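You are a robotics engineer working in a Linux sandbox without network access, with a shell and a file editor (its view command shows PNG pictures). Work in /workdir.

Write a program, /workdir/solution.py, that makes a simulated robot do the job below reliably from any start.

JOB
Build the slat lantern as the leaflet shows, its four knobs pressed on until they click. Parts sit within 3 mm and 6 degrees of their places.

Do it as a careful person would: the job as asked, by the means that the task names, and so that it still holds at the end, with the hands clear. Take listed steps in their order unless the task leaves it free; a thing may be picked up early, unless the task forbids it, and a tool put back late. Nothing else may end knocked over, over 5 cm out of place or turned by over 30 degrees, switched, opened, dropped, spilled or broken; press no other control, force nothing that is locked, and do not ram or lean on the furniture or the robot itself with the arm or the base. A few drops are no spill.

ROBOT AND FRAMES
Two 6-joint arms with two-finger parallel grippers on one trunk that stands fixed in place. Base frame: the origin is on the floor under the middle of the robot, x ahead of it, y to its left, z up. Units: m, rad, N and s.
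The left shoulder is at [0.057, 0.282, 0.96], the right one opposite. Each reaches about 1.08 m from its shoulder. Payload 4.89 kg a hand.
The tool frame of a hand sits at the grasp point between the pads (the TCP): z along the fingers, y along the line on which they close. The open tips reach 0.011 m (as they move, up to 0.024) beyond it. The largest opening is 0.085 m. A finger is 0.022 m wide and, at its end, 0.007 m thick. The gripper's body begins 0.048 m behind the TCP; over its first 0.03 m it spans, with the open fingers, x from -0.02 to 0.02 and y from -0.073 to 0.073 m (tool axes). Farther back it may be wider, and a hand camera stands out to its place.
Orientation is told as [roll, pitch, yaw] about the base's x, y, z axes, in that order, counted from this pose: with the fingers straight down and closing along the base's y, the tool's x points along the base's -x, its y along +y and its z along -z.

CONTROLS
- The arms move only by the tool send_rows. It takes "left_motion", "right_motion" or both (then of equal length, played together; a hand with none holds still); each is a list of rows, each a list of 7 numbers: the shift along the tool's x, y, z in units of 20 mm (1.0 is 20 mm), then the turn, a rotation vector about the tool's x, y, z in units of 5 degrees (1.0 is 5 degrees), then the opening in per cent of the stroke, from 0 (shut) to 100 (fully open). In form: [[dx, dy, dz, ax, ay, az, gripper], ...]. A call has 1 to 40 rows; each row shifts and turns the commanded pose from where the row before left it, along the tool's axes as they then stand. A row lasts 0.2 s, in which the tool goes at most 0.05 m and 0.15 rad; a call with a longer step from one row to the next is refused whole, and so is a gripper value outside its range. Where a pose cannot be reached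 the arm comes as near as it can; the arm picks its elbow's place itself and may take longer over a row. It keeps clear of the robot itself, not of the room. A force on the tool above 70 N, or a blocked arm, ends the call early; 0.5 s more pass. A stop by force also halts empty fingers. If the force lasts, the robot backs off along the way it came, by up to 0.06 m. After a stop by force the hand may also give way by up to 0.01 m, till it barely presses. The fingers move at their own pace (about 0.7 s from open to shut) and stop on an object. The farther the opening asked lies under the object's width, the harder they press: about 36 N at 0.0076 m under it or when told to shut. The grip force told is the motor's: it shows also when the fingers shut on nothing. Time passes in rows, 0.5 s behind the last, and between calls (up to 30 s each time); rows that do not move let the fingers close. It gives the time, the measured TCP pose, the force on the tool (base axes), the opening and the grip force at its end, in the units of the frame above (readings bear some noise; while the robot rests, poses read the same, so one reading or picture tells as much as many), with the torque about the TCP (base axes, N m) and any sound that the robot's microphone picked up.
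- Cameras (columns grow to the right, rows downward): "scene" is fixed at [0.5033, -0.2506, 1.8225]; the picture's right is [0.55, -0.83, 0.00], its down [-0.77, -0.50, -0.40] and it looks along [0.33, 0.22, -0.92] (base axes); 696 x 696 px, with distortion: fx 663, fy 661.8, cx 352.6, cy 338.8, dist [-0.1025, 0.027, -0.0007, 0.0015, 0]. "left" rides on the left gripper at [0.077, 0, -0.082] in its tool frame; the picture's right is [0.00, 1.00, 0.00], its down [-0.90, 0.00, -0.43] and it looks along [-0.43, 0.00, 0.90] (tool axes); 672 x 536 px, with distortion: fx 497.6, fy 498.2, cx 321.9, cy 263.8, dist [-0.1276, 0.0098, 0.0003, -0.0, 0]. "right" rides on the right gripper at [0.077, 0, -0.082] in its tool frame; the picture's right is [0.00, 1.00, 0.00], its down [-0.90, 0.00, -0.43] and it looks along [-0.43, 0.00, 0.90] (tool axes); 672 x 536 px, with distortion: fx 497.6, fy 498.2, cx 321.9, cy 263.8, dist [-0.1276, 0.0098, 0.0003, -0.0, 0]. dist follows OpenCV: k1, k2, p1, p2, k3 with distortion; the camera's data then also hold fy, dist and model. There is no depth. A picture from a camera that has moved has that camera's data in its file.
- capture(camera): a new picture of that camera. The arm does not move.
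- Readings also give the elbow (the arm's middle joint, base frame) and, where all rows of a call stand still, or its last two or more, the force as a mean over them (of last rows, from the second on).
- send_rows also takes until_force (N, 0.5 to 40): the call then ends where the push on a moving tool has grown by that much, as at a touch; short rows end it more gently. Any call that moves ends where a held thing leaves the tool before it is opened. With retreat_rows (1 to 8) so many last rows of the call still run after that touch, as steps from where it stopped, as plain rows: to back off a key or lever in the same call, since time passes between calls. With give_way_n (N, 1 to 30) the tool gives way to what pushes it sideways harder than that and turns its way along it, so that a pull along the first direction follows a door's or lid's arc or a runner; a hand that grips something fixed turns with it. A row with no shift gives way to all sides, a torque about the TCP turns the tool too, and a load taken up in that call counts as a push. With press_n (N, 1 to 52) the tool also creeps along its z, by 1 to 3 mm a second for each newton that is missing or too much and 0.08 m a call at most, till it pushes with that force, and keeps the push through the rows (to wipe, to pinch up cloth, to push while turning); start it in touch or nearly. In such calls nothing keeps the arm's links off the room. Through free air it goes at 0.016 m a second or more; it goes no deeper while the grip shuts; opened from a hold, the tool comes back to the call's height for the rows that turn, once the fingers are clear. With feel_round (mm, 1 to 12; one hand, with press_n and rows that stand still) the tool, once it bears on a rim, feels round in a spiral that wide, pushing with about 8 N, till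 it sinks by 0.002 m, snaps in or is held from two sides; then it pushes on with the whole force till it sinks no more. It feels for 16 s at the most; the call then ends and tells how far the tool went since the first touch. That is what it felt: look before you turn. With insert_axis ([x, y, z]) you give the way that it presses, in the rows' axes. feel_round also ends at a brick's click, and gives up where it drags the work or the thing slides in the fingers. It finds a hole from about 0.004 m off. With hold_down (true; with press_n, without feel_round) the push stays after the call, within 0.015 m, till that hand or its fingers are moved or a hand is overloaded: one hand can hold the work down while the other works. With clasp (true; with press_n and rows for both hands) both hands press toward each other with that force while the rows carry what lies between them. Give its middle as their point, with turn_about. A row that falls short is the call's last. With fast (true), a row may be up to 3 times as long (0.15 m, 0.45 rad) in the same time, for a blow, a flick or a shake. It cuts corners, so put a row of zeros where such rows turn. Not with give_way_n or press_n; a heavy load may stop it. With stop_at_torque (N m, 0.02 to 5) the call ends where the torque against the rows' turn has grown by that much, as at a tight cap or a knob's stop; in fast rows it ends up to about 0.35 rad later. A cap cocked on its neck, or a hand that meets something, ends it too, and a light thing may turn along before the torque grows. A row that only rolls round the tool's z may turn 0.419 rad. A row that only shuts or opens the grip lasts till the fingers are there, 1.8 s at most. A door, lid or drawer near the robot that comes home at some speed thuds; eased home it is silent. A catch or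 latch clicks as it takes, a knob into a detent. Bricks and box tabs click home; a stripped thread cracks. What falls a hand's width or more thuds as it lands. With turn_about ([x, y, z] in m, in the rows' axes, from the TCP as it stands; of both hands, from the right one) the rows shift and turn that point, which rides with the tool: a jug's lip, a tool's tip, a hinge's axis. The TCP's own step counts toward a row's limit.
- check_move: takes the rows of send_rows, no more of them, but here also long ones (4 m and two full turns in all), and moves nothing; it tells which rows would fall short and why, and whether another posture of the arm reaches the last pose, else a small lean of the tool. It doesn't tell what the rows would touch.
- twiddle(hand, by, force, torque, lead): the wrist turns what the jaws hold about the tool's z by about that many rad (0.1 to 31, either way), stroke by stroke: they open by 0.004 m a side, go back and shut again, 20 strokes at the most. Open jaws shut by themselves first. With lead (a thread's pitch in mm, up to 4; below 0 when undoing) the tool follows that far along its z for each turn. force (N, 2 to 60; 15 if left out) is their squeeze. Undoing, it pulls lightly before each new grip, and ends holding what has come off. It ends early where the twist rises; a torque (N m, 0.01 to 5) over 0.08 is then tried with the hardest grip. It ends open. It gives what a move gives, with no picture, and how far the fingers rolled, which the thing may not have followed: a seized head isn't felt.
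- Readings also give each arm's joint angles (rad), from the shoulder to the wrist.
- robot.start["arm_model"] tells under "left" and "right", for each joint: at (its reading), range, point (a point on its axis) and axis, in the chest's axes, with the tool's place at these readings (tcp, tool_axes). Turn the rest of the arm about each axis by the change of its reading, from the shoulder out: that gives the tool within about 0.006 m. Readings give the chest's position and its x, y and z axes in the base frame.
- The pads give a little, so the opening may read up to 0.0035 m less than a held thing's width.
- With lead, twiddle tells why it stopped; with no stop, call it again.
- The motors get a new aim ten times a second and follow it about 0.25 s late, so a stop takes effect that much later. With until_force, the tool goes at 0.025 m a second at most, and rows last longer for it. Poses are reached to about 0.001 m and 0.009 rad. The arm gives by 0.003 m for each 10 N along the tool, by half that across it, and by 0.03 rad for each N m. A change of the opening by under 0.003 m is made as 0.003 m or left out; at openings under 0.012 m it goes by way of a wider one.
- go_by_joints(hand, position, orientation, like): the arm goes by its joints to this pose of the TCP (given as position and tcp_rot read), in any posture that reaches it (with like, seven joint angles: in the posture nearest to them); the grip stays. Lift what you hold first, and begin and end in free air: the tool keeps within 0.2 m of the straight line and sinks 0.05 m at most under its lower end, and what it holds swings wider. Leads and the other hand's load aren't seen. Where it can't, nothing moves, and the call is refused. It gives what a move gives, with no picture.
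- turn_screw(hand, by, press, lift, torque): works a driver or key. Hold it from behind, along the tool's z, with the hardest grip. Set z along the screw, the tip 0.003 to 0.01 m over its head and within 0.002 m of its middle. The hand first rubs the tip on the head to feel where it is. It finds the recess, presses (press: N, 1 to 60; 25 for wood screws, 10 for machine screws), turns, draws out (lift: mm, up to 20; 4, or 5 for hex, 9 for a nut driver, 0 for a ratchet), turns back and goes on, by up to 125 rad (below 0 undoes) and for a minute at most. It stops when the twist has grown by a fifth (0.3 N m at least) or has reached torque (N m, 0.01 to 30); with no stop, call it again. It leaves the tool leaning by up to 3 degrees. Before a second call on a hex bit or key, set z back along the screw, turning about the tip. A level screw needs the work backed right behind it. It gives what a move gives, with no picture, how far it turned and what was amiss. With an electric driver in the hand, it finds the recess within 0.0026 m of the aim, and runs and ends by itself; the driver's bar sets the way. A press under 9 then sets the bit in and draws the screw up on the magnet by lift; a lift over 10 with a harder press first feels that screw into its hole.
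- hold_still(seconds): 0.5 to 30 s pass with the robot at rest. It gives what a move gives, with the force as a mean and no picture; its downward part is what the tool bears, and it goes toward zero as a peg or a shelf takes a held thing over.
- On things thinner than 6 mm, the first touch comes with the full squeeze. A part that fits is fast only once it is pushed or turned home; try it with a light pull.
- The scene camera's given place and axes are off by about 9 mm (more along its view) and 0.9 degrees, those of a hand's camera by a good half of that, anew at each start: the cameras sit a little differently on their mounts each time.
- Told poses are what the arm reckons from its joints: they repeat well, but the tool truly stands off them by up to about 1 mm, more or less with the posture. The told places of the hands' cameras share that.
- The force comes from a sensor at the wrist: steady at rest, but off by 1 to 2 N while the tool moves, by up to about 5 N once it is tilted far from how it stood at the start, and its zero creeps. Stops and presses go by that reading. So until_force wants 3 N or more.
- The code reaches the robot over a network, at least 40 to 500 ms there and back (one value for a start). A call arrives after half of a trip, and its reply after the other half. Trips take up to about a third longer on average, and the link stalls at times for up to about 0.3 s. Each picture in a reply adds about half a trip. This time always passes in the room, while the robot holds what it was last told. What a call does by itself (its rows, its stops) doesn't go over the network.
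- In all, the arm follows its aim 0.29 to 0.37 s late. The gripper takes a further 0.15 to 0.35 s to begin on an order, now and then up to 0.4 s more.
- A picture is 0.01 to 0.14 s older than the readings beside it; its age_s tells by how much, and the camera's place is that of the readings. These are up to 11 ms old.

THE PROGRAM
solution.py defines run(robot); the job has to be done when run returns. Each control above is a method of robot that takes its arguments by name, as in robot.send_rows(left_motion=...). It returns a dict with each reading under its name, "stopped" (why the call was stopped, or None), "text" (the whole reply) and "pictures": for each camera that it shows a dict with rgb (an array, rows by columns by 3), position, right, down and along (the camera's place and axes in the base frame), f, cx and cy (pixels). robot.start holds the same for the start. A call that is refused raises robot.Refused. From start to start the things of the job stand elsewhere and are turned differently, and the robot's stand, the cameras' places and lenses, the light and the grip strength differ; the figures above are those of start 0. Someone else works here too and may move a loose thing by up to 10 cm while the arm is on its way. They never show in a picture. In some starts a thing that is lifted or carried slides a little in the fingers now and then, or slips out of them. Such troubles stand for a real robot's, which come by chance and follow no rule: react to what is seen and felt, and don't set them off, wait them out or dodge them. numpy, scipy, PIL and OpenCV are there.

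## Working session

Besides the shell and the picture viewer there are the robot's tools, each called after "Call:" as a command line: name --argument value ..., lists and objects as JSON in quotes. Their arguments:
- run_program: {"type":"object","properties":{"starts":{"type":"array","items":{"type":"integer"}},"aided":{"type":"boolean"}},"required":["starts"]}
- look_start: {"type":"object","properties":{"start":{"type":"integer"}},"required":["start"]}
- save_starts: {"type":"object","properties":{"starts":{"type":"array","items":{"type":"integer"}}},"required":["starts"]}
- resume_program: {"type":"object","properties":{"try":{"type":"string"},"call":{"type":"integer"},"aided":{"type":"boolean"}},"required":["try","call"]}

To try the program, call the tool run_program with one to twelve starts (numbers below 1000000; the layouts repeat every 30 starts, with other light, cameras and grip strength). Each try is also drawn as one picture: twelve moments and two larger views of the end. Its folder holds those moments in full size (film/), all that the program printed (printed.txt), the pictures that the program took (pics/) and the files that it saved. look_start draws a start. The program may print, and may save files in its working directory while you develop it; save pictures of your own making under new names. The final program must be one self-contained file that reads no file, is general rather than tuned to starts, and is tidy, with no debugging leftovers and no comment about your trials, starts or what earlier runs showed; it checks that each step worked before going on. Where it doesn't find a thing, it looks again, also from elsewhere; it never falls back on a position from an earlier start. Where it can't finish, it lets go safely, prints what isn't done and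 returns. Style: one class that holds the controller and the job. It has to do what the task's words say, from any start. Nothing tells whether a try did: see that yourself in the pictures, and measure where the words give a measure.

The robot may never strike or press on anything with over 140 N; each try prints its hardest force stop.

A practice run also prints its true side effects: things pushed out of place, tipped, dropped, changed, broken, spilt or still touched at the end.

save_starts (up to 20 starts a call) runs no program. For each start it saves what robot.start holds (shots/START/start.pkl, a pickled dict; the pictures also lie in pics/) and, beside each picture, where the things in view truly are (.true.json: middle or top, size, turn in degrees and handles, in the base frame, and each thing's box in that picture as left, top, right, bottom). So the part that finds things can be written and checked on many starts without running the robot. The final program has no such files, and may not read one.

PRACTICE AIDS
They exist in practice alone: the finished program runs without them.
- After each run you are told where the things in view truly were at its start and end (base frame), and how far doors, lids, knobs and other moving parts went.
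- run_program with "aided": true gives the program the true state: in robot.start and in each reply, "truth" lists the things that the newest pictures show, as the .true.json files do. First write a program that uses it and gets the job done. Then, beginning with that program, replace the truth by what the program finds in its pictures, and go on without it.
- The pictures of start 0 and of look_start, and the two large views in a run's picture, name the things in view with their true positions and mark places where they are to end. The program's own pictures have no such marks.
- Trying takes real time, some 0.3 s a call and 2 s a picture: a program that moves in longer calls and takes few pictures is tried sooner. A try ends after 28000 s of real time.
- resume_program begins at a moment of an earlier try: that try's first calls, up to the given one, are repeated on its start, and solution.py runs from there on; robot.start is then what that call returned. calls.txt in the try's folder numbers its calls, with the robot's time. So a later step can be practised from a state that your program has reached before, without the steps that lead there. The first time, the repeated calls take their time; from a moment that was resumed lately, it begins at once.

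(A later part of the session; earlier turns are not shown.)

```bash
cd /workdir/dev && cat p1_geometry.py p2_parts.py
```

```text
"""Builds the slat lantern with two arms, guided by the hand cameras and by touch."""
import functools
import itertools
from types import SimpleNamespace as Record

import cv2
import numpy as np
from scipy.spatial.transform import Rotation

MM = 0.001
DEG = np.pi / 180
X, Y, Z = np.eye(3)


# ---------------------------------------------------------------- poses (4 x 4 matrices)

def shift(x=0.0, y=0.0, z=0.0):
    pose = np.eye(4)
    pose[:3, 3] = x, y, z
    return pose


def turn(axis, angle):
    pose = np.eye(4)
    pose[:3, :3] = cv2.Rodrigues(np.asarray(axis, float) * angle)[0]
    return pose


def screw(twist):
    """The pose of a shift (first three numbers) and a rotation vector (last three)."""
    return shift(*twist[:3]) @ turn(twist[3:], 1.0)


def twist_of(pose):
    return np.r_[pose[:3, 3], Rotation.from_matrix(pose[:3, :3]).as_rotvec()]


def inv(pose):
    out = np.eye(4)
    out[:3, :3] = pose[:3, :3].T
    out[:3, 3] = -pose[:3, :3].T @ pose[:3, 3]
    return out


def apply(pose, points):
    """Points moved by one pose, or by each of several."""
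    origin = pose[..., :3, 3]
    return np.asarray(points) @ np.swapaxes(pose[..., :3, :3], -1, -2) + (origin if pose.ndim == 2 else origin[:, None])


def spot(pose):
    return pose[:3, 3].copy()


def moved_to(pose, point):
    out = pose.copy()
    out[:3, 3] = point
    return out


def raised(pose, height):
    return shift(z=height) @ pose


def heading(pose):
    return np.arctan2(pose[1, 0], pose[0, 0])


def lean(pose):
    return np.arccos(np.clip(abs(pose[2, 2]), 0, 1))


def angle_between(a, b):
    return np.arccos(np.clip((np.sum(a[:3, :3] * b[:3, :3]) - 1) / 2, -1, 1))


def norm(v):
    return np.linalg.norm(v, axis=-1)


def unit(v):
    return v / np.maximum(norm(v), 1e-12)[..., None]


# ---------------------------------------------------------------- shapes
# A shape has solids (boxes and cylinders) and balls that fill them, for hiding and clearance;
# edges (points with tangents); and lathes (round surfaces, whose outline depends on the eye).

def box(x, y, z, paint=None, pose=np.eye(4)):
    lo, hi = np.sort(np.array([x, y, z], float)).T * MM
    return Record(pose=pose @ shift(*(lo + hi) / 2), half=(hi - lo) / 2, round=False, paint=paint)


def rod(radius, z, paint=None, pose=np.eye(4)):
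    half = np.array([radius, radius, (z[1] - z[0]) / 2]) * MM
    return Record(pose=pose @ shift(z=(z[0] + z[1]) / 2 * MM), half=half, round=True, paint=paint)


def line(a, b, step=4.0, weight=1.0, trim=0.8):
    """Edge samples [point, tangent, weight] between two points given in mm."""
    a, b = np.array(a, float), np.array(b, float)
    length = norm(b - a)
    count = max(2, int(round(length / step)))
    along = trim + (np.arange(count) + 0.5) / count * (length - 2 * trim)
    tangent = (b - a) / length
    return np.c_[(a + along[:, None] * tangent) * MM, np.tile(tangent, (count, 1)), np.full(count, weight)]


def loop(corners, z, **options):
    return np.vstack([line((*a, z), (*b, z), **options) for a, b in zip(corners, np.roll(corners, -1, 0))])


def rectangle(half_x, half_y, x=0.0, y=0.0):
    return np.array([(-1, -1), (1, -1), (1, 1), (-1, 1)]) * (half_x, half_y) + (x, y)


def prism(corners, z, foot=0.3, **options):
    """The edges of an upright prism; those of its foot lie in shadow and count less."""
    uprights = [line((*c, z[0]), (*c, z[1]), **options) for c in corners]
    return np.vstack([loop(corners, z[1], **options), loop(corners, z[0], **{**options, "weight": foot}), *uprights])


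def circle(radius, z, x=0.0, y=0.0, count=40, weight=1.0, pose=np.eye(4)):
    a = (np.arange(count) + 0.5) * 2 * np.pi / count
    points = np.c_[x + radius * np.cos(a), y + radius * np.sin(a), np.full(count, z)] * MM
    return np.c_[apply(pose, points), np.c_[-np.sin(a), np.cos(a), 0 * a] @ pose[:3, :3].T, np.full(count, weight)]


def lathe(profile, step=2.0, pose=np.eye(4)):
    """A round surface from its profile, a list of (radius, height) in mm."""
    profile = np.array(profile, float)
    samples = np.vstack([line((a[0], 0, a[1]), (b[0], 0, b[1]), step, trim=0) for a, b in zip(profile, profile[1:])])
    normals = unit(np.diff(profile, axis=0))[:, ::-1] * (1, -1)
    return Record(pose=pose, r=samples[:, 0], z=samples[:, 2], dr=samples[:, 3], dz=samples[:, 5],
                  bends=[(circle(*bend), below, above) for bend, below, above in zip(profile[1:-1], normals, normals[1:])])


def balls_in(solid, largest):
    """Balls [centre, radius] that fill a solid's outer layer."""
    radius = min(solid.half.min(), largest)
    core = solid.half - radius
    axes = [np.linspace(-c, c, int(np.ceil(2 * c / max(1.7 * radius, 0.75 * largest) - 1e-6)) + 1) for c in core]
    centres = np.array(list(itertools.product(*axes)))
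    centres = centres[(np.abs(centres) > core - 1e-6).any(1)]
    if solid.round:
        centres[:, :2] = unit(centres[:, :2]) * np.abs(centres[:, :2]).max(1, keepdims=True)
    return np.c_[apply(solid.pose, centres), np.full(len(centres), radius)]


def shape(solids, edges=(), lathes=(), ball=8 * MM):
    balls = [balls_in(solid, ball) for solid in solids]
    return Record(solids=pack(solids), paints=[solid.paint for solid in solids], lathes=lathes,
                  edges=np.vstack([np.zeros((0, 7)), *edges]), balls=np.vstack(balls),
                  ball_paints=np.repeat([str(solid.paint) for solid in solids], [len(b) for b in balls]))


def pack(solids):
    return Record(pose=np.array([s.pose for s in solids]).reshape(-1, 4, 4),
                  half=np.array([s.half for s in solids]).reshape(-1, 3),
                  round=np.array([s.round for s in solids], bool))


def solids_of(things):
    """The solids of these things, in the frame that their poses are given in."""
    if not things:
        return pack([])
    return Record(pose=np.concatenate([t.pose @ t.shape.solids.pose for t in things]),
                  half=np.concatenate([t.shape.solids.half for t in things]),
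                  round=np.concatenate([t.shape.solids.round for t in things]))


def carried_balls(pose, form):
    return np.c_[apply(pose, form.balls[:, :3]), form.balls[:, 3]]


def moved_edges(pose, edges):
    return np.c_[apply(pose, edges[:, :3]), edges[:, 3:6] @ pose[:3, :3].T, edges[:, 6]]


def merged(things):
    """One shape for several things, in the frame of the first."""
    parts = [Record(shape=t.shape, pose=inv(things[0].pose) @ t.pose) for t in things]
    return Record(solids=solids_of(parts), paints=[paint for p in parts for paint in p.shape.paints],
                  lathes=[Record(**{**vars(surface), "pose": p.pose @ surface.pose}) for p in parts for surface in p.shape.lathes],
                  edges=np.vstack([moved_edges(p.pose, p.shape.edges) for p in parts]),
                  balls=np.vstack([carried_balls(p.pose, p.shape) for p in parts]),
                  ball_paints=np.concatenate([p.shape.ball_paints for p in parts]))


def local_points(solids, points):
    """Points in the frame of each solid: an array of solids by points by 3."""
    return (points[None] - solids.pose[:, None, :3, 3]) @ solids.pose[:, :3, :3]


def distances(solids, points):
    """Signed distances, solids by points."""
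    p = np.abs(local_points(solids, points))
    q = p - solids.half[:, None]
    q[solids.round, :, 0] = norm(p[solids.round, :, :2]) - solids.half[solids.round, None, 0]
    q[solids.round, :, 1] = -1
    return norm(np.maximum(q, 0)) + np.minimum(q.max(-1), 0)


def hidden(solids, eye, points, grow):
    """Which points the solids, grown by so much, hide from the eye."""
    if not len(solids.half) or not len(points):
        return np.zeros(len(points), bool)
    start = local_points(solids, eye[None])
    ray = local_points(solids, points) - start
    ray[np.abs(ray) < 1e-9] = 1e-9
    half = solids.half[:, None] + grow
    a, b = (-half - start) / ray, (half - start) / ray
    enter, leave = np.minimum(a, b).max(-1), np.maximum(a, b).min(-1)
    r = solids.round
    if r.any():
        s, d = start[r, :, :2], ray[r, :, :2]
        dd, sd = (d * d).sum(-1), (s * d).sum(-1)
        square = sd * sd - dd * ((s * s).sum(-1) - half[r, :, 0] ** 2)
        root = np.sqrt(np.maximum(square, 0))
        enter[r] = np.maximum(enter[r], np.where(square > 0, (-sd - root) / dd, np.inf))
        leave[r] = np.minimum(leave[r], (-sd + root) / dd)
    return ((enter < leave) & (leave > 0) & (enter < 1 - (max(grow, 0) * 3) / norm(points - eye))).any(0)


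def outline(form, eye):
    """The edge samples of a shape that can be seen from an eye given in its frame."""
    rows = [form.edges]
    for surface in form.lathes:
        e = apply(inv(surface.pose), eye)
        cosine = (surface.r + (e[2] - surface.z) * surface.dr / surface.dz) / max(norm(e[:2]), 1e-9)
        ok = np.abs(cosine) < 1
        r, z, dr, dz = surface.r[ok], surface.z[ok], surface.dr[ok], surface.dz[ok]
        found = []
        for side in (-1, 1):
            a = np.arctan2(e[1], e[0]) + side * np.arccos(cosine[ok])
            points = np.c_[r * np.cos(a), r * np.sin(a), z]
            tangents = unit(np.cross(np.c_[dz * np.cos(a), dz * np.sin(a), -dr], points - e))
            found.append(np.c_[points, tangents, np.ones(len(r))])
        for ring, below, above in surface.bends:
            sight = np.c_[((e - ring[:, :3])[:, :2] * unit(ring[:, :2])).sum(1), e[2] - ring[:, 2]]
            found.append(ring[(sight @ below) * (sight @ above) < 0])
        rows.append(moved_edges(surface.pose, np.vstack(found)))
    rows = np.vstack(rows)
    return rows[~hidden(form.solids, eye, rows[:, :3], -0.15 * MM)]


# ---------------------------------------------------------------- the parts
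# Shapes are given in mm. Each has its origin in the middle of its foot, a post at its shoulder.

TABLE_TOP = 0.74
BASE_TOP = 28 * MM
RECESS_DEPTH = 4 * MM
DISH_FLOOR = 4 * MM
POST_TOP = 120 * MM
TENON = 17 * MM
PIN = 26 * MM
GROOVE_FLOOR = 6 * MM
SLAT_HEIGHT = 39 * MM
FRAME_TOP = 12 * MM
SOCKETS = rectangle(55, 55)
POST_PLACES = [shift(x * MM, 0, 26 * MM) for x in (-93, -31, 31, 93)]
SLAT_PLACES = [shift(31 * k * MM, 0, 6 * MM) @ turn(Z, 90 * DEG) for k in range(-4, 5)]
LAYERS = "red", "yellow", "teal"


def base_shape():
    return shape([box((-75, 75), (-75, 75), (0, 28), "walnut")],
                 [prism(rectangle(74.9, 74.9), (0, 28), step=6), circle(26.85, 28, weight=0.5),
                  *[loop(rectangle(6.5, 6.5, *centre), 28, step=1.5, weight=2) for centre in SOCKETS]])


def post_shape(paint, grooves):
    """A post with a groove in its +x face and, if it has two, one in its +y face."""
    p, g, b, top = 11.85, 3.8, 5.9, 120
    corners = [(-p, -p), (p, -p), *([(p, -g), (b, -g), (b, g), (p, g)] if grooves else []), (p, p)]
    plan = [((-p, b), (-p, b)), ((b, p), (-p, -g)), ((b, p), (g, p))]
    if grooves == 2:
        corners += [(g, p), (g, b), (-g, b), (-g, p)]
        plan += [((-p, -g), (b, p)), ((g, b), (b, p))]
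    else:
        plan += [((-p, b), (b, p))]
    corners = np.array(corners + [(-p, p)])
    solids = [box(x, y, (0, top), paint) for x, y in plan]
    solids += [box((-6, 6), (-6, 6), (-17, 0), "beech"), rod(3.5, (top, 146), "beech")]
    edges = [loop(corners, top, step=1.2, trim=0.6), loop(corners, 0, step=1.2, trim=0.6, weight=0.7),
             *[line((*c, 0), (*c, top), weight=1 if np.abs(c).min() == p else 0.4) for c in corners],
             prism(rectangle(6, 6), (0, -17), foot=0.1, step=2, weight=0.5), circle(3.5, top, count=16, weight=0.5)]
    return shape(solids, edges, [lathe([(3.5, top), (3.5, 142.4), (1.3, 146)], 1.3)])


def slat_shape(paint):
    l, t, h = 48.2, 2.85, 39
    edges = [line((-l, y, z), (l, y, z), 3) for y in (-t, t) for z in (0, h)]
    edges += [line((x, -t, z), (x, t, z), 0.6) for x in (-l, l) for z in (0, h)]
    edges += [line((*c, 0), (*c, h), 2.5) for c in rectangle(l, t)]
    return shape([box((-l, l), (-t, t), (0, h), paint)], edges)


def frame_shape():
    """The top frame; its handle runs along x."""
    handle = shift(z=50 * MM) @ turn(Y, 90 * DEG)
    solids = [box(x, y, (0, 12), "walnut") for s in (-1, 1) for x, y in (((-75, 75), (40 * s, 75 * s)), ((40 * s, 75 * s), (-40, 40)))]
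    solids += [rod(8, (-31.5, 31.5), "beech", handle), rod(2, (-55, 55), None, handle),
               *[rod(2, (12, 50), None, shift(x * MM)) for x in (-55, 55)]]
    edges = [prism(rectangle(74.9, 74.9), (0, 12), step=5), prism(rectangle(40, 40), (0, 12), step=5),
             *[circle(4.2, 12, *centre, count=24) for centre in SOCKETS],
             *[circle(8, z, count=16, weight=0.5, pose=handle) for z in (-31.3, 31.3)]]
    return shape(solids, edges, [lathe([(8, -31), (8, 31)], 3, handle)])


def knob_shape():
    profile = [(9, 0), (10.93, 1.9), (10.93, 15.5), (8.5, 21), (5.3, 23.2), (0.5, 24)]
    return shape([rod(9, (0, 20), "brass"), rod(10.93, (1.9, 15.5), "brass"), rod(5.3, (20, 23.3), "brass")],
                 [circle(9, 0)], [lathe(profile, 1.2)], 5 * MM)


def dish_shape():
    return shape([rod(25.1, (0, 19.6), "brass"), rod(26, (0.9, 19.1), "brass")],
                 [circle(20.15, 19.6, weight=0.6), circle(25.55, 19.55, count=50, weight=0.3)],
                 [lathe([(25.1, 0), (26, 0.9), (26, 19.1), (25.1, 20)])])


def candle_shape():
    return shape([rod(18.8, (0, 68.5), "wax"), rod(1, (68.5, 77))], [circle(18.7, 68.5, weight=0.7), circle(18.7, 0.8, weight=0.5)],
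                 [lathe([(18.8, 1), (18.8, 68)], 3)])


def post_rack_shape():
    return shape([box((-125, 125), (-28, 28), (0, 26), "beech")], [prism(rectangle(124.8, 27.9), (0, 25.8))])


def slat_rack_shape():
    return shape([box((-140, 140), (-57, 57), (0, 16), "beech")], [prism(rectangle(139.8, 56.9), (0, 15.7))], ball=12 * MM)


def leaflet_shape():
    """A board that leans back along +x from its lower edge, on a prop."""
    board = shift(z=5.5 * MM) @ turn(Y, 30 * DEG)
    corners = apply(board, np.array([(0, -210, 0), (0, 210, 0), (0, 210, 297), (0, -210, 297)]) * MM) / MM
    return shape([box((0, 4), (-210, 210), (0, 297), "paper", board), box((100, 180), (-210, 210), (0, 160))],
                 [line(a, b, 8) for a, b in zip(corners, np.roll(corners, -1, 0))], ball=0.04)


def table_shape():
    """The table top, from the middle of its near edge, and the wall beyond its right end."""
    return shape([box((0, 700), (-698, 698), (-60, 0)), box((-900, 900), (-790, -1000), (-700, 1500))],
                 [line((0, -690, 0), (0, 690, 0), 20), *[line((10, y, 0), (500, y, 0), 8) for y in (-698, 698)]], ball=1)


def tip_reach(width):
    """How far the fingertips stand out beyond the TCP at this opening."""
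    return np.sqrt((57.15 * MM) ** 2 - (width / 2 - 5.67 * MM) ** 2) - 32.66 * MM


@functools.lru_cache(256)
def gripper_shape(width):
    """The gripper in its tool frame, with the edges of the finger pads."""
    tip = tip_reach(width) / MM
    solids = [box((-19, 19), (-24, 24), (-48, -66)), box((-19, 19), (-43, 43), (-66, -97)),
              box((-54, -35), (-18, 18), (-84, -130))]
    edges = []
    for side in (-1, 1):
        face, skin, outer, spine, knuckle = side * (width / 2 / MM + np.array([0.05, 1.65, 6.65, 13, 32]))
        solids += [box((-11, 11), (face, outer), (tip - 37.7, tip - 2)), box((-8, 8), (face, outer), (tip - 6.6, tip)),
                   box((-7.5, 7.5), (outer, spine), (tip - 40, tip - 6.5)), box((-13, 13), (face + side, spine + side * 2), (tip - 39, -55)),
                   box((-13, 13), (spine, knuckle), (tip - 42, tip - 56))]
        top, foot = np.array([knuckle - side * 5, tip - 51]), np.array([side * 62, -78])
        slant = turn(X, np.arctan2(*(top - foot) * (-1, 1)))
        solids.append(box((-14, 14), (-7, 7), (-7, norm(top - foot) + 3), pose=shift(0, *foot * MM) @ slant))
        edges += [line((11, skin, tip - 32.7), (11, skin, tip - 4.8), 1), line((11, outer, tip - 29.7), (11, outer, tip - 4.8), 1),
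                  line((9.4, face, tip - 1.22), (9.4, outer, tip - 1.22), 0.5), line((-11, face, tip - 37.66), (-11, face, tip - 4.8), 1),
                  line((-6.2, face, tip), (6.2, face, tip), 1), line((-11, face, tip - 37.66), (-11, skin + side * 1.5, tip - 37.66), 0.5, trim=0.5)]
    return shape(solids, edges, ball=9 * MM)


CAMERA_MOUNT = shift(0.077, 0, -0.082) @ turn(Y, -25.5 * DEG) @ turn(Z, 90 * DEG)
CAMERA = shape([box((-13, 13), (-13, 13), (-26, 0)), box((-6, 6), (0, 50), (-27, -15))])
LYING = turn(Y, 90 * DEG)
UPRIGHT = np.eye(4)


def kind(form, *rests):
    """A kind of thing. Each rest is a way in which it lies on a surface, with the range of headings to try (degrees)."""
    return Record(shape=form, rests=rests)


def post_kind(paint, grooves):
    return kind(post_shape(paint, grooves), (shift(-60 * MM, 0, 12 * MM) @ LYING, 0, 360))


def slat_kind(paint):
    return kind(slat_shape(paint), (shift(0, 19.5 * MM, 3 * MM) @ turn(X, 90 * DEG), 0, 180), (UPRIGHT, 0, 180))


KINDS = {
    "table": kind(table_shape()),
    "leaflet": kind(leaflet_shape(), (UPRIGHT, -28, 30)),
    "base": kind(base_shape(), (UPRIGHT, -45, 45)),
    "frame": kind(frame_shape(), (UPRIGHT, 0, 180)),
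    "post rack": kind(post_rack_shape(), (UPRIGHT, -90, 90)),
    "slat rack": kind(slat_rack_shape(), (UPRIGHT, -90, 90)),
    "dish": kind(dish_shape(), (UPRIGHT, 0, 0)),
    "candle": kind(candle_shape(), (UPRIGHT, 0, 0), (shift(-34 * MM, 0, 19 * MM) @ LYING, 0, 360)),
    "knob": kind(knob_shape(), (UPRIGHT, 0, 0), (shift(-11 * MM, 0, 11 * MM) @ LYING, 0, 360)),
    "corner post": post_kind("white", 2),
    "door post": post_kind("walnut", 1),
    "any post": post_kind("any post", 0),
    "any slat": slat_kind("any slat"),
    **{f"{paint} slat": slat_kind(paint) for paint in LAYERS},
}
ROUND = "dish", "candle", "knob"
STOCK = {"post rack": ("any post", POST_PLACES), "slat rack": ("any slat", SLAT_PLACES)}


def new_thing(name, pose, on=None):
    """A thing on the table, or on another thing that it moves with."""
    return Record(name=name, shape=KINDS[name].shape, pose=pose, on=on)
```

```bash
cd /workdir/dev && cat p3_vision.py p4_search.py
```

```text
# ---------------------------------------------------------------- fitting shapes to pictures

GAMMA = 2.2
FAINT_EDGE = 2.5     # grey levels a pixel
EDGE_NOISE = 1.0     # pixels; neighbouring samples err alike


def make_view(picture, tool, width, mount):
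    """A hand camera's picture, with the pose and the opening of its hand."""
    rgb = picture["rgb"].astype(np.float32)
    return Record(rgb=rgb, image=cv2.GaussianBlur((rgb / 255) ** GAMMA, (0, 0), 0.6), edges=edge_field(rgb),
                  heed=np.ones(rgb.shape[:2], np.float32), upright_weight=1, paints=None,
                  focal=np.array([picture["f"], picture["fy"]]), centre=np.array([picture["cx"], picture["cy"]]), dist=picture["dist"],
                  tool=tool, mount=mount, gripper=Record(shape=gripper_shape(round(width, 4)), pose=tool))


def project(view, points):
    """Pixels of points given in the camera's frame."""
    depth = np.maximum(points[..., 2], 1e-3)
    x, y = points[..., 0] / depth, points[..., 1] / depth
    k1, k2, p1, p2, k3 = view.dist
    r2 = np.minimum(x * x + y * y, 1.5)
    gain = 1 + r2 * (k1 + r2 * (k2 + r2 * k3))
    u = x * gain + 2 * p1 * x * y + p2 * (r2 + 2 * x * x)
    v = y * gain + p1 * (r2 + 2 * y * y) + 2 * p2 * x * y
    return np.stack([u, v], -1) * view.focal + view.centre


def camera_of(view):
    return view.tool @ view.mount.pose


def pixels_of(view, points):
    return project(view, apply(inv(camera_of(view)), points))


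def in_picture(view, pixels, border):
    return ((pixels > border) & (pixels < np.array(view.image.shape[1::-1]) - 1 - border)).all(-1)


def sample(image, pixels):
    flat = pixels.reshape(-1, pixels.shape[-2], 2).astype(np.float32)
    out = cv2.remap(image, flat[..., 0], flat[..., 1], cv2.INTER_LINEAR, borderMode=cv2.BORDER_REPLICATE)
    return out.reshape(pixels.shape[:-1] + image.shape[2:])


def seen_edges(view, thing, others):
    """The edge samples of a thing that this view should show, with their pixels and normals."""
    camera = camera_of(view)
    rows = outline(thing.shape, apply(inv(thing.pose), spot(camera)))
    to_camera = inv(camera) @ thing.pose
    pixels = project(view, apply(to_camera, rows[:, :3]))
    along = project(view, apply(to_camera, rows[:, :3] + rows[:, 3:6] * MM)) - pixels
    scale = view.focal[0] * MM / np.maximum(apply(to_camera, rows[:, :3])[:, 2], 1e-3)
    ok = in_picture(view, pixels, 5) & (norm(along) > 0.2 * scale)
    blockers = solids_of([t for t in [*others, view.gripper] if t is not thing])
    ok[ok] = ~hidden(blockers, spot(camera), apply(thing.pose, rows[ok, :3]), 0.6 * MM)
    along = unit(along[ok])
    return Record(view=view, points=rows[ok, :3], weight=rows[ok, 6] * np.maximum(view.upright_weight, along[:, 0] ** 2),
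                  pixels=pixels[ok], normals=np.c_[-along[:, 1], along[:, 0]])


def match_edges(edges, span):
    """Finds for each sample the picture's edge within span pixels along its normal."""
    steps = np.arange(-np.ceil(span) - 1.5, np.ceil(span) + 1.6, 0.5)
    along = np.c_[edges.normals[:, 1], -edges.normals[:, 0]]
    grid = edges.pixels[:, None] + steps[None, :, None] * edges.normals[:, None]
    profile = sum(sample(edges.view.image, grid + k * along[:, None]) for k in (-1.5, -0.5, 0.5, 1.5)) / 4
    heed = sample(edges.view.heed, grid[:, 2:-2])
    slope = norm(profile[:, 3:] - profile[:, :-3])
    slope = slope[:, 1:] + slope[:, :-1]
    grey = 255 * profile ** (1 / GAMMA)
    contrast = norm(grey[:, 5:-1] - grey[:, 1:-5]) / 2 * heed[:, 1:-1]
    offsets = steps[2:-2]
    middle = slope[:, 1:-1]
    peak = (middle >= slope[:, :-2]) & (middle > slope[:, 2:])
    merit = peak * np.sqrt(contrast) * np.exp(-0.5 * (offsets[1:-1] / (0.8 * span)) ** 2)
    best = merit.argmax(1)
    index = np.arange(len(best))
    a, b, c = slope[index, best], slope[index, best + 1], slope[index, best + 2]
    edges.offset = offsets[best + 1] + np.clip(0.25 * (c - a) / np.maximum(2 * b - a - c, 1e-9), -0.5, 0.5)
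    edges.strength = np.where(merit.max(1) > 0, contrast[index, best], 0)
    edges.trust = np.clip((edges.strength - FAINT_EDGE) / (3 * FAINT_EDGE), 0, 1)
    edges.found = edges.pixels + edges.offset[:, None] * edges.normals


def fit(jobs, others=(), mount=None, spans=(5, 3, 2, 1.5)):
    """Moves things, and the camera on its mount if given, till their edges match the pictures.

    A job has a thing, its views, and the frame and spread (six numbers) in which it may move.
    Each job gets its support: the share of its edges that the pictures bear out.
    """
    size = 6 * len(jobs) + 6
    spread = np.concatenate([job.spread for job in jobs] + [mount.spread if mount else np.zeros(6)])
    free = spread > 0
    state = np.zeros(size)
    starts = [job.thing.pose for job in jobs]
    mount_start = mount.pose if mount else None
    for span in spans:
        matched = []
            for view in job.views:
                edges = seen_edges(view, job.thing, others)
                if len(edges.points):
                    match_edges(edges, span)
                    matched.append((k, edges))
        for _ in range(3):
            normal = np.diag(1 / np.where(free, spread, 1) ** 2)
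            pull = -normal @ state
            for k, edges in matched:
                job, view = jobs[k], edges.view
                to_camera = inv(camera_of(view))
                world = apply(job.thing.pose, edges.points)
                local = apply(to_camera, world)
                pixels = project(view, local)
                edges.miss = ((edges.found - pixels) * edges.normals).sum(1)
                slope = np.stack([((project(view, local + 1e-5 * axis) - pixels) * edges.normals).sum(1) / 1e-5
                                  for axis in (X, Y, Z)], 1)
                rows = np.zeros((len(local), size))
                in_frame = slope @ (to_camera @ job.frame)[:3, :3]
                rows[:, 6 * k:6 * k + 6] = np.c_[in_frame, np.cross(apply(inv(job.frame), world) - state[6 * k:6 * k + 3], in_frame)]
                if mount is view.mount:
                    rows[:, -6:] = -np.c_[slope, np.cross(local, slope)]
                weight = edges.weight * edges.trust / (1 + (edges.miss / (0.25 * span)) ** 2) ** 2 / EDGE_NOISE ** 2
                normal += rows.T @ (rows * weight[:, None])
                pull += rows.T @ (weight * edges.miss)
            if free.any():
                state[free] += np.linalg.solve(normal[np.ix_(free, free)], pull[free])
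                job.thing.pose = job.frame @ screw(state[6 * k:6 * k + 6]) @ inv(job.frame) @ starts[k]
            if mount:
                mount.pose = mount_start @ screw(state[-6:])
        job.edges = [edges for index, edges in matched if index == k]
        job.seen = sum(e.weight.sum() for e in job.edges)
        job.support = sum((e.weight * np.minimum(1, 3 * e.trust) * (np.abs(e.miss) < 1.0)).sum() for e in job.edges) / max(job.seen, 1e-6)
        job.change = state[6 * k:6 * k + 6]
    return jobs


def job_for(thing, views, spread, frame=None):
    """A fitting job; the spread is given in mm and degrees, about the thing's foot in the base's axes."""
    frame = shift(*spot(thing.pose)) if frame is None else frame
    return Record(thing=thing, views=views, frame=frame, spread=np.array(spread) * np.repeat([MM, DEG], 3))


def align(job, others=(), steps=None):
    """Tries a grid of moves within the job's spread and keeps the one that lies best on edges."""
    edge_sets = [e for e in (seen_edges(view, job.thing, others) for view in job.views) if len(e.points)]
    if not edge_sets:
        return
    moves = []
    for edges in edge_sets:
        keep = slice(None, None, max(1, len(edges.points) * len(edge_sets) // 160))
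        edges.points, edges.weight, edges.pixels, edges.normals = edges.points[keep], edges.weight[keep], edges.pixels[keep], edges.normals[keep]
        moves.append(np.stack([pixels_of(edges.view, apply(job.frame @ screw(0.01 * job.spread * axis) @ inv(job.frame) @ job.thing.pose, edges.points))
                               - edges.pixels for axis in np.eye(6)]) * 100)
    reach = np.max([np.percentile(norm(move), 80, axis=1) for move in moves], 0)
    counts = np.minimum(np.ceil(reach / 1.6), 14).astype(int)
    while np.prod(2 * counts + 1) > 12000:
        counts[counts.argmax()] -= 1
    grid = np.array(list(itertools.product(*[np.linspace(-1, 1, 2 * n + 1) if n else [0.0] for n in counts])))
    score = 0
    for edges, move in zip(edge_sets, moves):
        pixels = edges.pixels + np.tensordot(grid, move, 1)
        field = sample(edges.view.edges, pixels)
        nx, ny = edges.normals.T
        across = np.sqrt(np.maximum(field[..., 0] * nx * nx + 2 * field[..., 1] * nx * ny + field[..., 2] * ny * ny, 0))
        score = score + (across / (across + 4 * FAINT_EDGE) * in_picture(edges.view, pixels, 1)) @ edges.weight
    best = grid[(score * (1 - 0.03 * (grid ** 2).mean(1))).argmax()]
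    job.thing.pose = job.frame @ screw(best * job.spread) @ inv(job.frame) @ job.thing.pose


def edge_field(image):
    """The colour gradient's structure tensor (xx, xy, yy) at each pixel."""
    smooth = cv2.GaussianBlur(image, (0, 0), 1.0)
    gx, gy = cv2.Scharr(smooth, -1, 1, 0) / 32, cv2.Scharr(smooth, -1, 0, 1) / 32
    return np.dstack([(gx * gx).sum(2), (gx * gy).sum(2), (gy * gy).sum(2)])


def calibrate(views):
    """Finds where a hand's camera sits, from the finger pads in its pictures; tells how well they fit."""
    mount = views[0].mount
    pads = Record(shape=views[0].gripper.shape, pose=np.eye(4))
    in_tool = [Record(**{**vars(view), "tool": np.eye(4), "gripper": pads}) for view in views]
    mount.spread = np.repeat([4 * MM, 0.6 * DEG], 3)
    best = 0, CAMERA_MOUNT
    for height in (0, 8, -8, 16, -16, 4, -4, 12, -12):
        mount.pose = shift(z=height * MM) @ CAMERA_MOUNT
        for spread in ((12, 12, 6), (3, 2, 5), (1, 1, 2)):
            align(job_for(pads, in_tool, [*spread, 0, 0, 0]))
            mount.pose, pads.pose = inv(pads.pose) @ mount.pose, np.eye(4)
        job, = fit([job_for(pads, in_tool, [0] * 6)], mount=mount, spans=(5, 4, 3, 2, 1.5))
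        best = max(best, (job.support, mount.pose), key=lambda entry: entry[0])
        if best[0] > 0.95:
            break
    mount.pose = best[1]
    return best[0]


# ---------------------------------------------------------------- finding things

# Middle and spread of log(red / green), log(blue / green) and log(green), against the table's grey.
PAINTS = {
    "grey": ((0, 0, -0.1), (0.012, 0.012, 0.11)),
    "paper": ((0.005, -0.005, 0.38), (0.02, 0.02, 0.07)),
    "white": ((0.03, -0.045, 0.1), (0.012, 0.012, 0.17)),
    "wax": ((0.04, -0.13, 0.2), (0.02, 0.025, 0.13)),
    "walnut": ((0.32, -0.23, -0.8), (0.05, 0.07, 0.22)),
    "beech": ((0.24, -0.33, -0.2), (0.03, 0.05, 0.17)),
    "brass": ((0.33, -0.85, -0.35), (0.08, 0.17, 0.3)),
    "red": ((0.8, -0.11, -1.0), (0.11, 0.06, 0.35)),
    "yellow": ((0.24, -0.95, -0.3), (0.05, 0.15, 0.3)),
    "teal": ((-0.8, 0.05, -0.45), (0.17, 0.05, 0.35)),
}


def paints_of(view):
    """For each paint, how much each pixel looks like it (0 to 1)."""
    if view.paints is None:
        tone = np.log(cv2.GaussianBlur(view.rgb, (0, 0), 1.0) + 8)
        tone[..., ::2] -= tone[..., 1:2]
        tone = tone[..., (0, 2, 1)]
        pixels = pixels_of(view, np.array(list(itertools.product(np.arange(0.68, 0.97, 0.01), np.arange(-0.6, 0.6, 0.01), [TABLE_TOP]))))
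        for patch in (tone[tuple(pixels[in_picture(view, pixels, 2), ::-1].T.astype(int))], tone[::8, ::8].reshape(-1, 3)):
            patch = patch[(np.abs(patch[:, :2]) < 0.17).all(1) & (patch[:, 2] > 4.5)]
            if len(patch) > 40:
                tone = tone - np.median(patch, 0)
                break
        brightest = np.inf, np.inf, max(tone[..., 2].max(), 0.15)
        paints = {paint: (1 / (1 + (norm((tone - np.minimum(middle, brightest)) / spread) / 2.8) ** 8)).astype(np.float32)
                  for paint, (middle, spread) in PAINTS.items()}
        view.paints = {**paints, "any post": paints["white"] + paints["walnut"], "any slat": sum(paints[paint] for paint in LAYERS)}
    return view.paints


def focused(view, part):
    """A view of a held part. It stresses the level edges, which move if the part slips, and a slat's own paint."""
    heed = cv2.dilate(paints_of(view)[part.shape.paints[0]], np.ones((7, 7), np.uint8)) if "slat" in part.name else view.heed
    return Record(**{**vars(view), "heed": heed, "edges": view.edges * heed[..., None] ** 2, "upright_weight": 0.15})


def unexplained(view, known):
    """The pixels that show neither the fingers nor a thing that is known already."""
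    paints = paints_of(view)
    free = np.ones(view.rgb.shape[:2], np.float32)
    for thing in [view.gripper, *known]:
        cover = np.zeros(free.shape, np.uint8)
        for pose, half in zip(thing.shape.solids.pose, thing.shape.solids.half):
            corners = apply(inv(camera_of(view)) @ thing.pose @ pose, np.array(list(itertools.product(*np.outer(half, (-1, 0, 1))))))
            corners = corners[corners[:, 2] > 0.6 * norm(corners)]
            if len(corners) > 2:
                cv2.fillConvexPoly(cover, cv2.convexHull(project(view, corners).astype(np.int32)), 1)
        own = set(thing.shape.paints) - {None}
        if own and "paper" not in own:
            cover *= sum(paints[paint] for paint in own) > 0.2
        free *= 1 - cv2.dilate(cover, np.ones((5, 5), np.uint8))
    return free


def likeness(thing, views, others):
    """The share of a thing's visible bulk that shows its paint, and the share that is visible."""
    points = apply(thing.pose, thing.shape.balls[:, :3])
    hits = seen = 0
    for view in views:
        pixels = pixels_of(view, points)
        ok = in_picture(view, pixels, 2)
        ok[ok] = ~hidden(solids_of([t for t in [view.gripper, *others] if t is not thing]), spot(camera_of(view)), points[ok], MM)
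        for paint in set(thing.shape.paints) - {None}:
            mine = ok & (thing.shape.ball_paints == paint)
            if mine.any():
                hits += sample(paints_of(view)[paint], pixels[None, mine]).sum()
                seen += mine.sum()
    return hits / max(seen, 1), seen / len(points)


def guesses(form, rests, views, known, floor, region):
    """Poses on a level floor at which the colours that are not yet explained suit a shape."""
    size = norm(np.ptp(form.balls[:, :3], axis=0)) / 2 + form.balls[:, 3].max()
    cell = np.clip(size / 18, 3 * MM, 8 * MM)
    pad = int((size * 2 + 0.03) / cell)
    xs, ys = (np.arange(lo - pad * cell, hi + pad * cell, cell) for lo, hi in zip(*region))
    free = [unexplained(view, known) for view in views]

    @functools.cache
    def evidence(paint, level, inside):
        points = np.dstack([*np.meshgrid(xs, ys, indexing="ij"), np.full((len(xs), len(ys)), floor + level * 2 * cell)])
        total = 0
        for view, mask in zip(views, free):
            pixels, paints = pixels_of(view, points), paints_of(view)
            field = paints[paint] - 0.7 * paints["grey"] if inside else -0.5 * paints[paint]
            total = total + sample(field * mask, pixels) * in_picture(view, pixels, 1)
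        return total.astype(np.float32)

    found = []
    for rest, first, last in rests:
        painted = np.flatnonzero(form.ball_paints != "None")
        painted = np.random.default_rng(0).permutation(painted)[:100]
        points = apply(rest, form.balls[painted, :3])
        ring = np.array(list(itertools.product(*[np.linspace(-size - 0.02, size + 0.02, 31)] * 2, [0])))
        apart = distances(solids_of([Record(shape=form, pose=rest)]), ring + 6 * MM * Z).min(0)
        ring = ring[(apart > 6 * MM) & (apart < 8 * MM + size / 8)]
        ring = ring[::max(1, len(ring) // 30)]
        probes = [(p, str(paint), True, 1 / len(points)) for p, paint in zip(points, form.ball_paints[painted])]
        probes += [(p, form.paints[0], False, 1 / len(ring)) for p in ring]
        yaws = np.linspace(first, last, max(1, int((last - first) * DEG * size / cell / 2)), endpoint=False) * DEG
        for half in np.array_split(yaws, 2 if last - first > 180 else 1):
            scores = np.zeros((len(half), len(xs) - 2 * pad, len(ys) - 2 * pad), np.float32)
            for score, yaw in zip(scores, half):
                for point, paint, inside, weight in probes:
                    i, j = pad + np.round(apply(turn(Z, yaw), point)[:2] / cell).astype(int)
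                    score += np.float32(weight) * evidence(paint, round(point[2] / cell / 2), inside)[i:i + score.shape[0], j:j + score.shape[1]]
            for _ in range(4):
                k, i, j = np.unravel_index(scores.argmax(), scores.shape)
                found.append((scores[k, i, j], shift(xs[i + pad], ys[j + pad], floor) @ turn(Z, half[k]) @ rest))
                near = int(min(0.6 * size, 0.02) / cell) + 2
                scores[:, max(0, i - near):i + near, max(0, j - near):j + near] = -1
    found.sort(key=lambda entry: -entry[0])
    return [pose for score, pose in found if score > max(0.1, 0.6 * found[0][0])][:12]


def settle(thing, views, others, spread, rough=True):
    """Fits one thing to the views and gives the share of its edges that they bear out."""
    spread = np.array(spread, float)
    if thing.name in ROUND and lean(thing.pose) < 10 * DEG:
        spread[5] = 0
    for share in (1, 0.4) if rough else ():
        align(job_for(thing, views, spread * share * (1, 1, 0, 0, 0, 1)), others)
    job, = fit([job_for(thing, views, spread)], others)
    return job.support if job.seen > 15 else 0


def settle_turned(thing, views, others, spread):
    """As settle, for a post or the frame: each is nearly the same after a quarter turn about its axis."""
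    options = [Record(**{**vars(thing), "pose": thing.pose @ turn(Z, k * 90 * DEG)}) for k in range(2 if thing.name == "frame" else 4)]
    supports = [settle(option, views, others, spread, rough=False) for option in options]
    thing.pose = options[int(np.argmax(supports))].pose
    return max(supports)


def frame_paper(leaflet, views):
    """Moves the leaflet to where it has paper just within its rim and none just beyond."""
    rim = leaflet.shape.edges[::2]
    outward = rim[:, :3] - rim[:, :3].mean(0)
    outward = unit(outward - (outward * rim[:, 3:6]).sum(1, keepdims=True) * rim[:, 3:6])
    free = [unexplained(view, []) for view in views]
    for scale in (1, 0.3):
        steps = np.linspace(-scale, scale, 15)
        poses = np.array([shift(0.05 * x, 0.07 * y) @ leaflet.pose @ turn(Z, 10 * DEG * a) for x in steps for y in steps for a in steps])
        score = 0
        for view, mask in zip(views, free):
            inner, outer = (pixels_of(view, apply(poses, rim[:, :3] + side * 8 * MM * scale * outward)) for side in (-1, 1))
            seen = in_picture(view, inner, 1) * in_picture(view, outer, 1) * sample(mask, inner) * sample(mask, outer)
            score = score + ((sample(paints_of(view)["paper"], inner) - sample(paints_of(view)["paper"], outer)) * seen).sum(1)
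        leaflet.pose = poses[score.argmax()]


def blanks_in(name, pose):
    """Stand-ins for all that a rack holds at first; other things hold nothing."""
    blank, places = STOCK.get(name, (None, []))
    return [new_thing(blank, pose @ place) for place in places]


def find(name, views, known, region, floor=TABLE_TOP, form=None, rests=None):
    """The best match for a kind of thing that rests on a level floor within a region, or None."""
    form = form or merged([new_thing(name, UPRIGHT), *blanks_in(name, UPRIGHT)])
    best, merit = None, 0
    for pose in guesses(form, rests or KINDS[name].rests, views, known, floor, region):
        thing = Record(name=name, shape=form, pose=pose)
        if name == "leaflet":
            frame_paper(thing, views)
        support = settle(thing, views, known, (12, 12, 0.5, 0, 0, 9), rough=name != "leaflet")
        if name in ("frame", "corner post", "door post"):
            support = settle_turned(thing, views, known, (2, 2, 0.5, 0, 0, 2))
        like, _ = likeness(thing, views, known)
        overlap = -(distances(solids_of(known), apply(thing.pose, form.balls[:, :3])) - form.balls[:, 3]).min(initial=1)
        if support > 0.5 and like > 0.35 and overlap < 4 * MM and support * (1 + like) > merit:
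            best, merit = new_thing(name, thing.pose), support * (1 + like)
    return best


def top_of(table):
    """The region of the table's top on which things may lie."""
    return spot(table.pose)[:2] + (0.01, -0.68), spot(table.pose)[:2] + (0.62, 0.68)


def find_table(views):
    """The table is the grey area; its near edge and its left end place it."""
    xs, ys = np.arange(0.45, 0.95, 0.005), np.arange(-0.4, 0.95, 0.005)
    points = np.dstack([*np.meshgrid(xs, ys, indexing="ij"), np.full((len(xs), len(ys)), TABLE_TOP)])
    grey = 0
    for view in views:
        pixels, paints = pixels_of(view, points), paints_of(view)
        field = paints["grey"] + paints["paper"] - 0.4
        grey = grey + sample(field * unexplained(view, []), pixels) * in_picture(view, pixels, 1)
    covered = grey[::-1].cumsum(0)[::-1].cumsum(1)
    i, j = np.unravel_index(covered.argmax(), covered.shape)
    table = new_thing("table", shift(xs[i], ys[j] - 0.698, TABLE_TOP))
    return table if settle(table, views, [], (15, 25, 0, 0, 0, 3)) > 0.4 else None


def stock_of(rack, views, known):
    """The posts or slats that stand in a rack, told apart by their colours."""
    blanks = blanks_in(rack.name, rack.pose)
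    stock = []
    for blank in blanks:
        others = known + [b for b in blanks if b is not blank]
        names = ("corner post", "door post") if rack.name == "post rack" else [f"{paint} slat" for paint in LAYERS]
        options = [new_thing(name, blank.pose, rack) for name in names]
        likes = [likeness(option, views, others)[0] for option in options]
        if max(likes) > 0.35:
            stock.append(options[int(np.argmax(likes))])
    return stock
```

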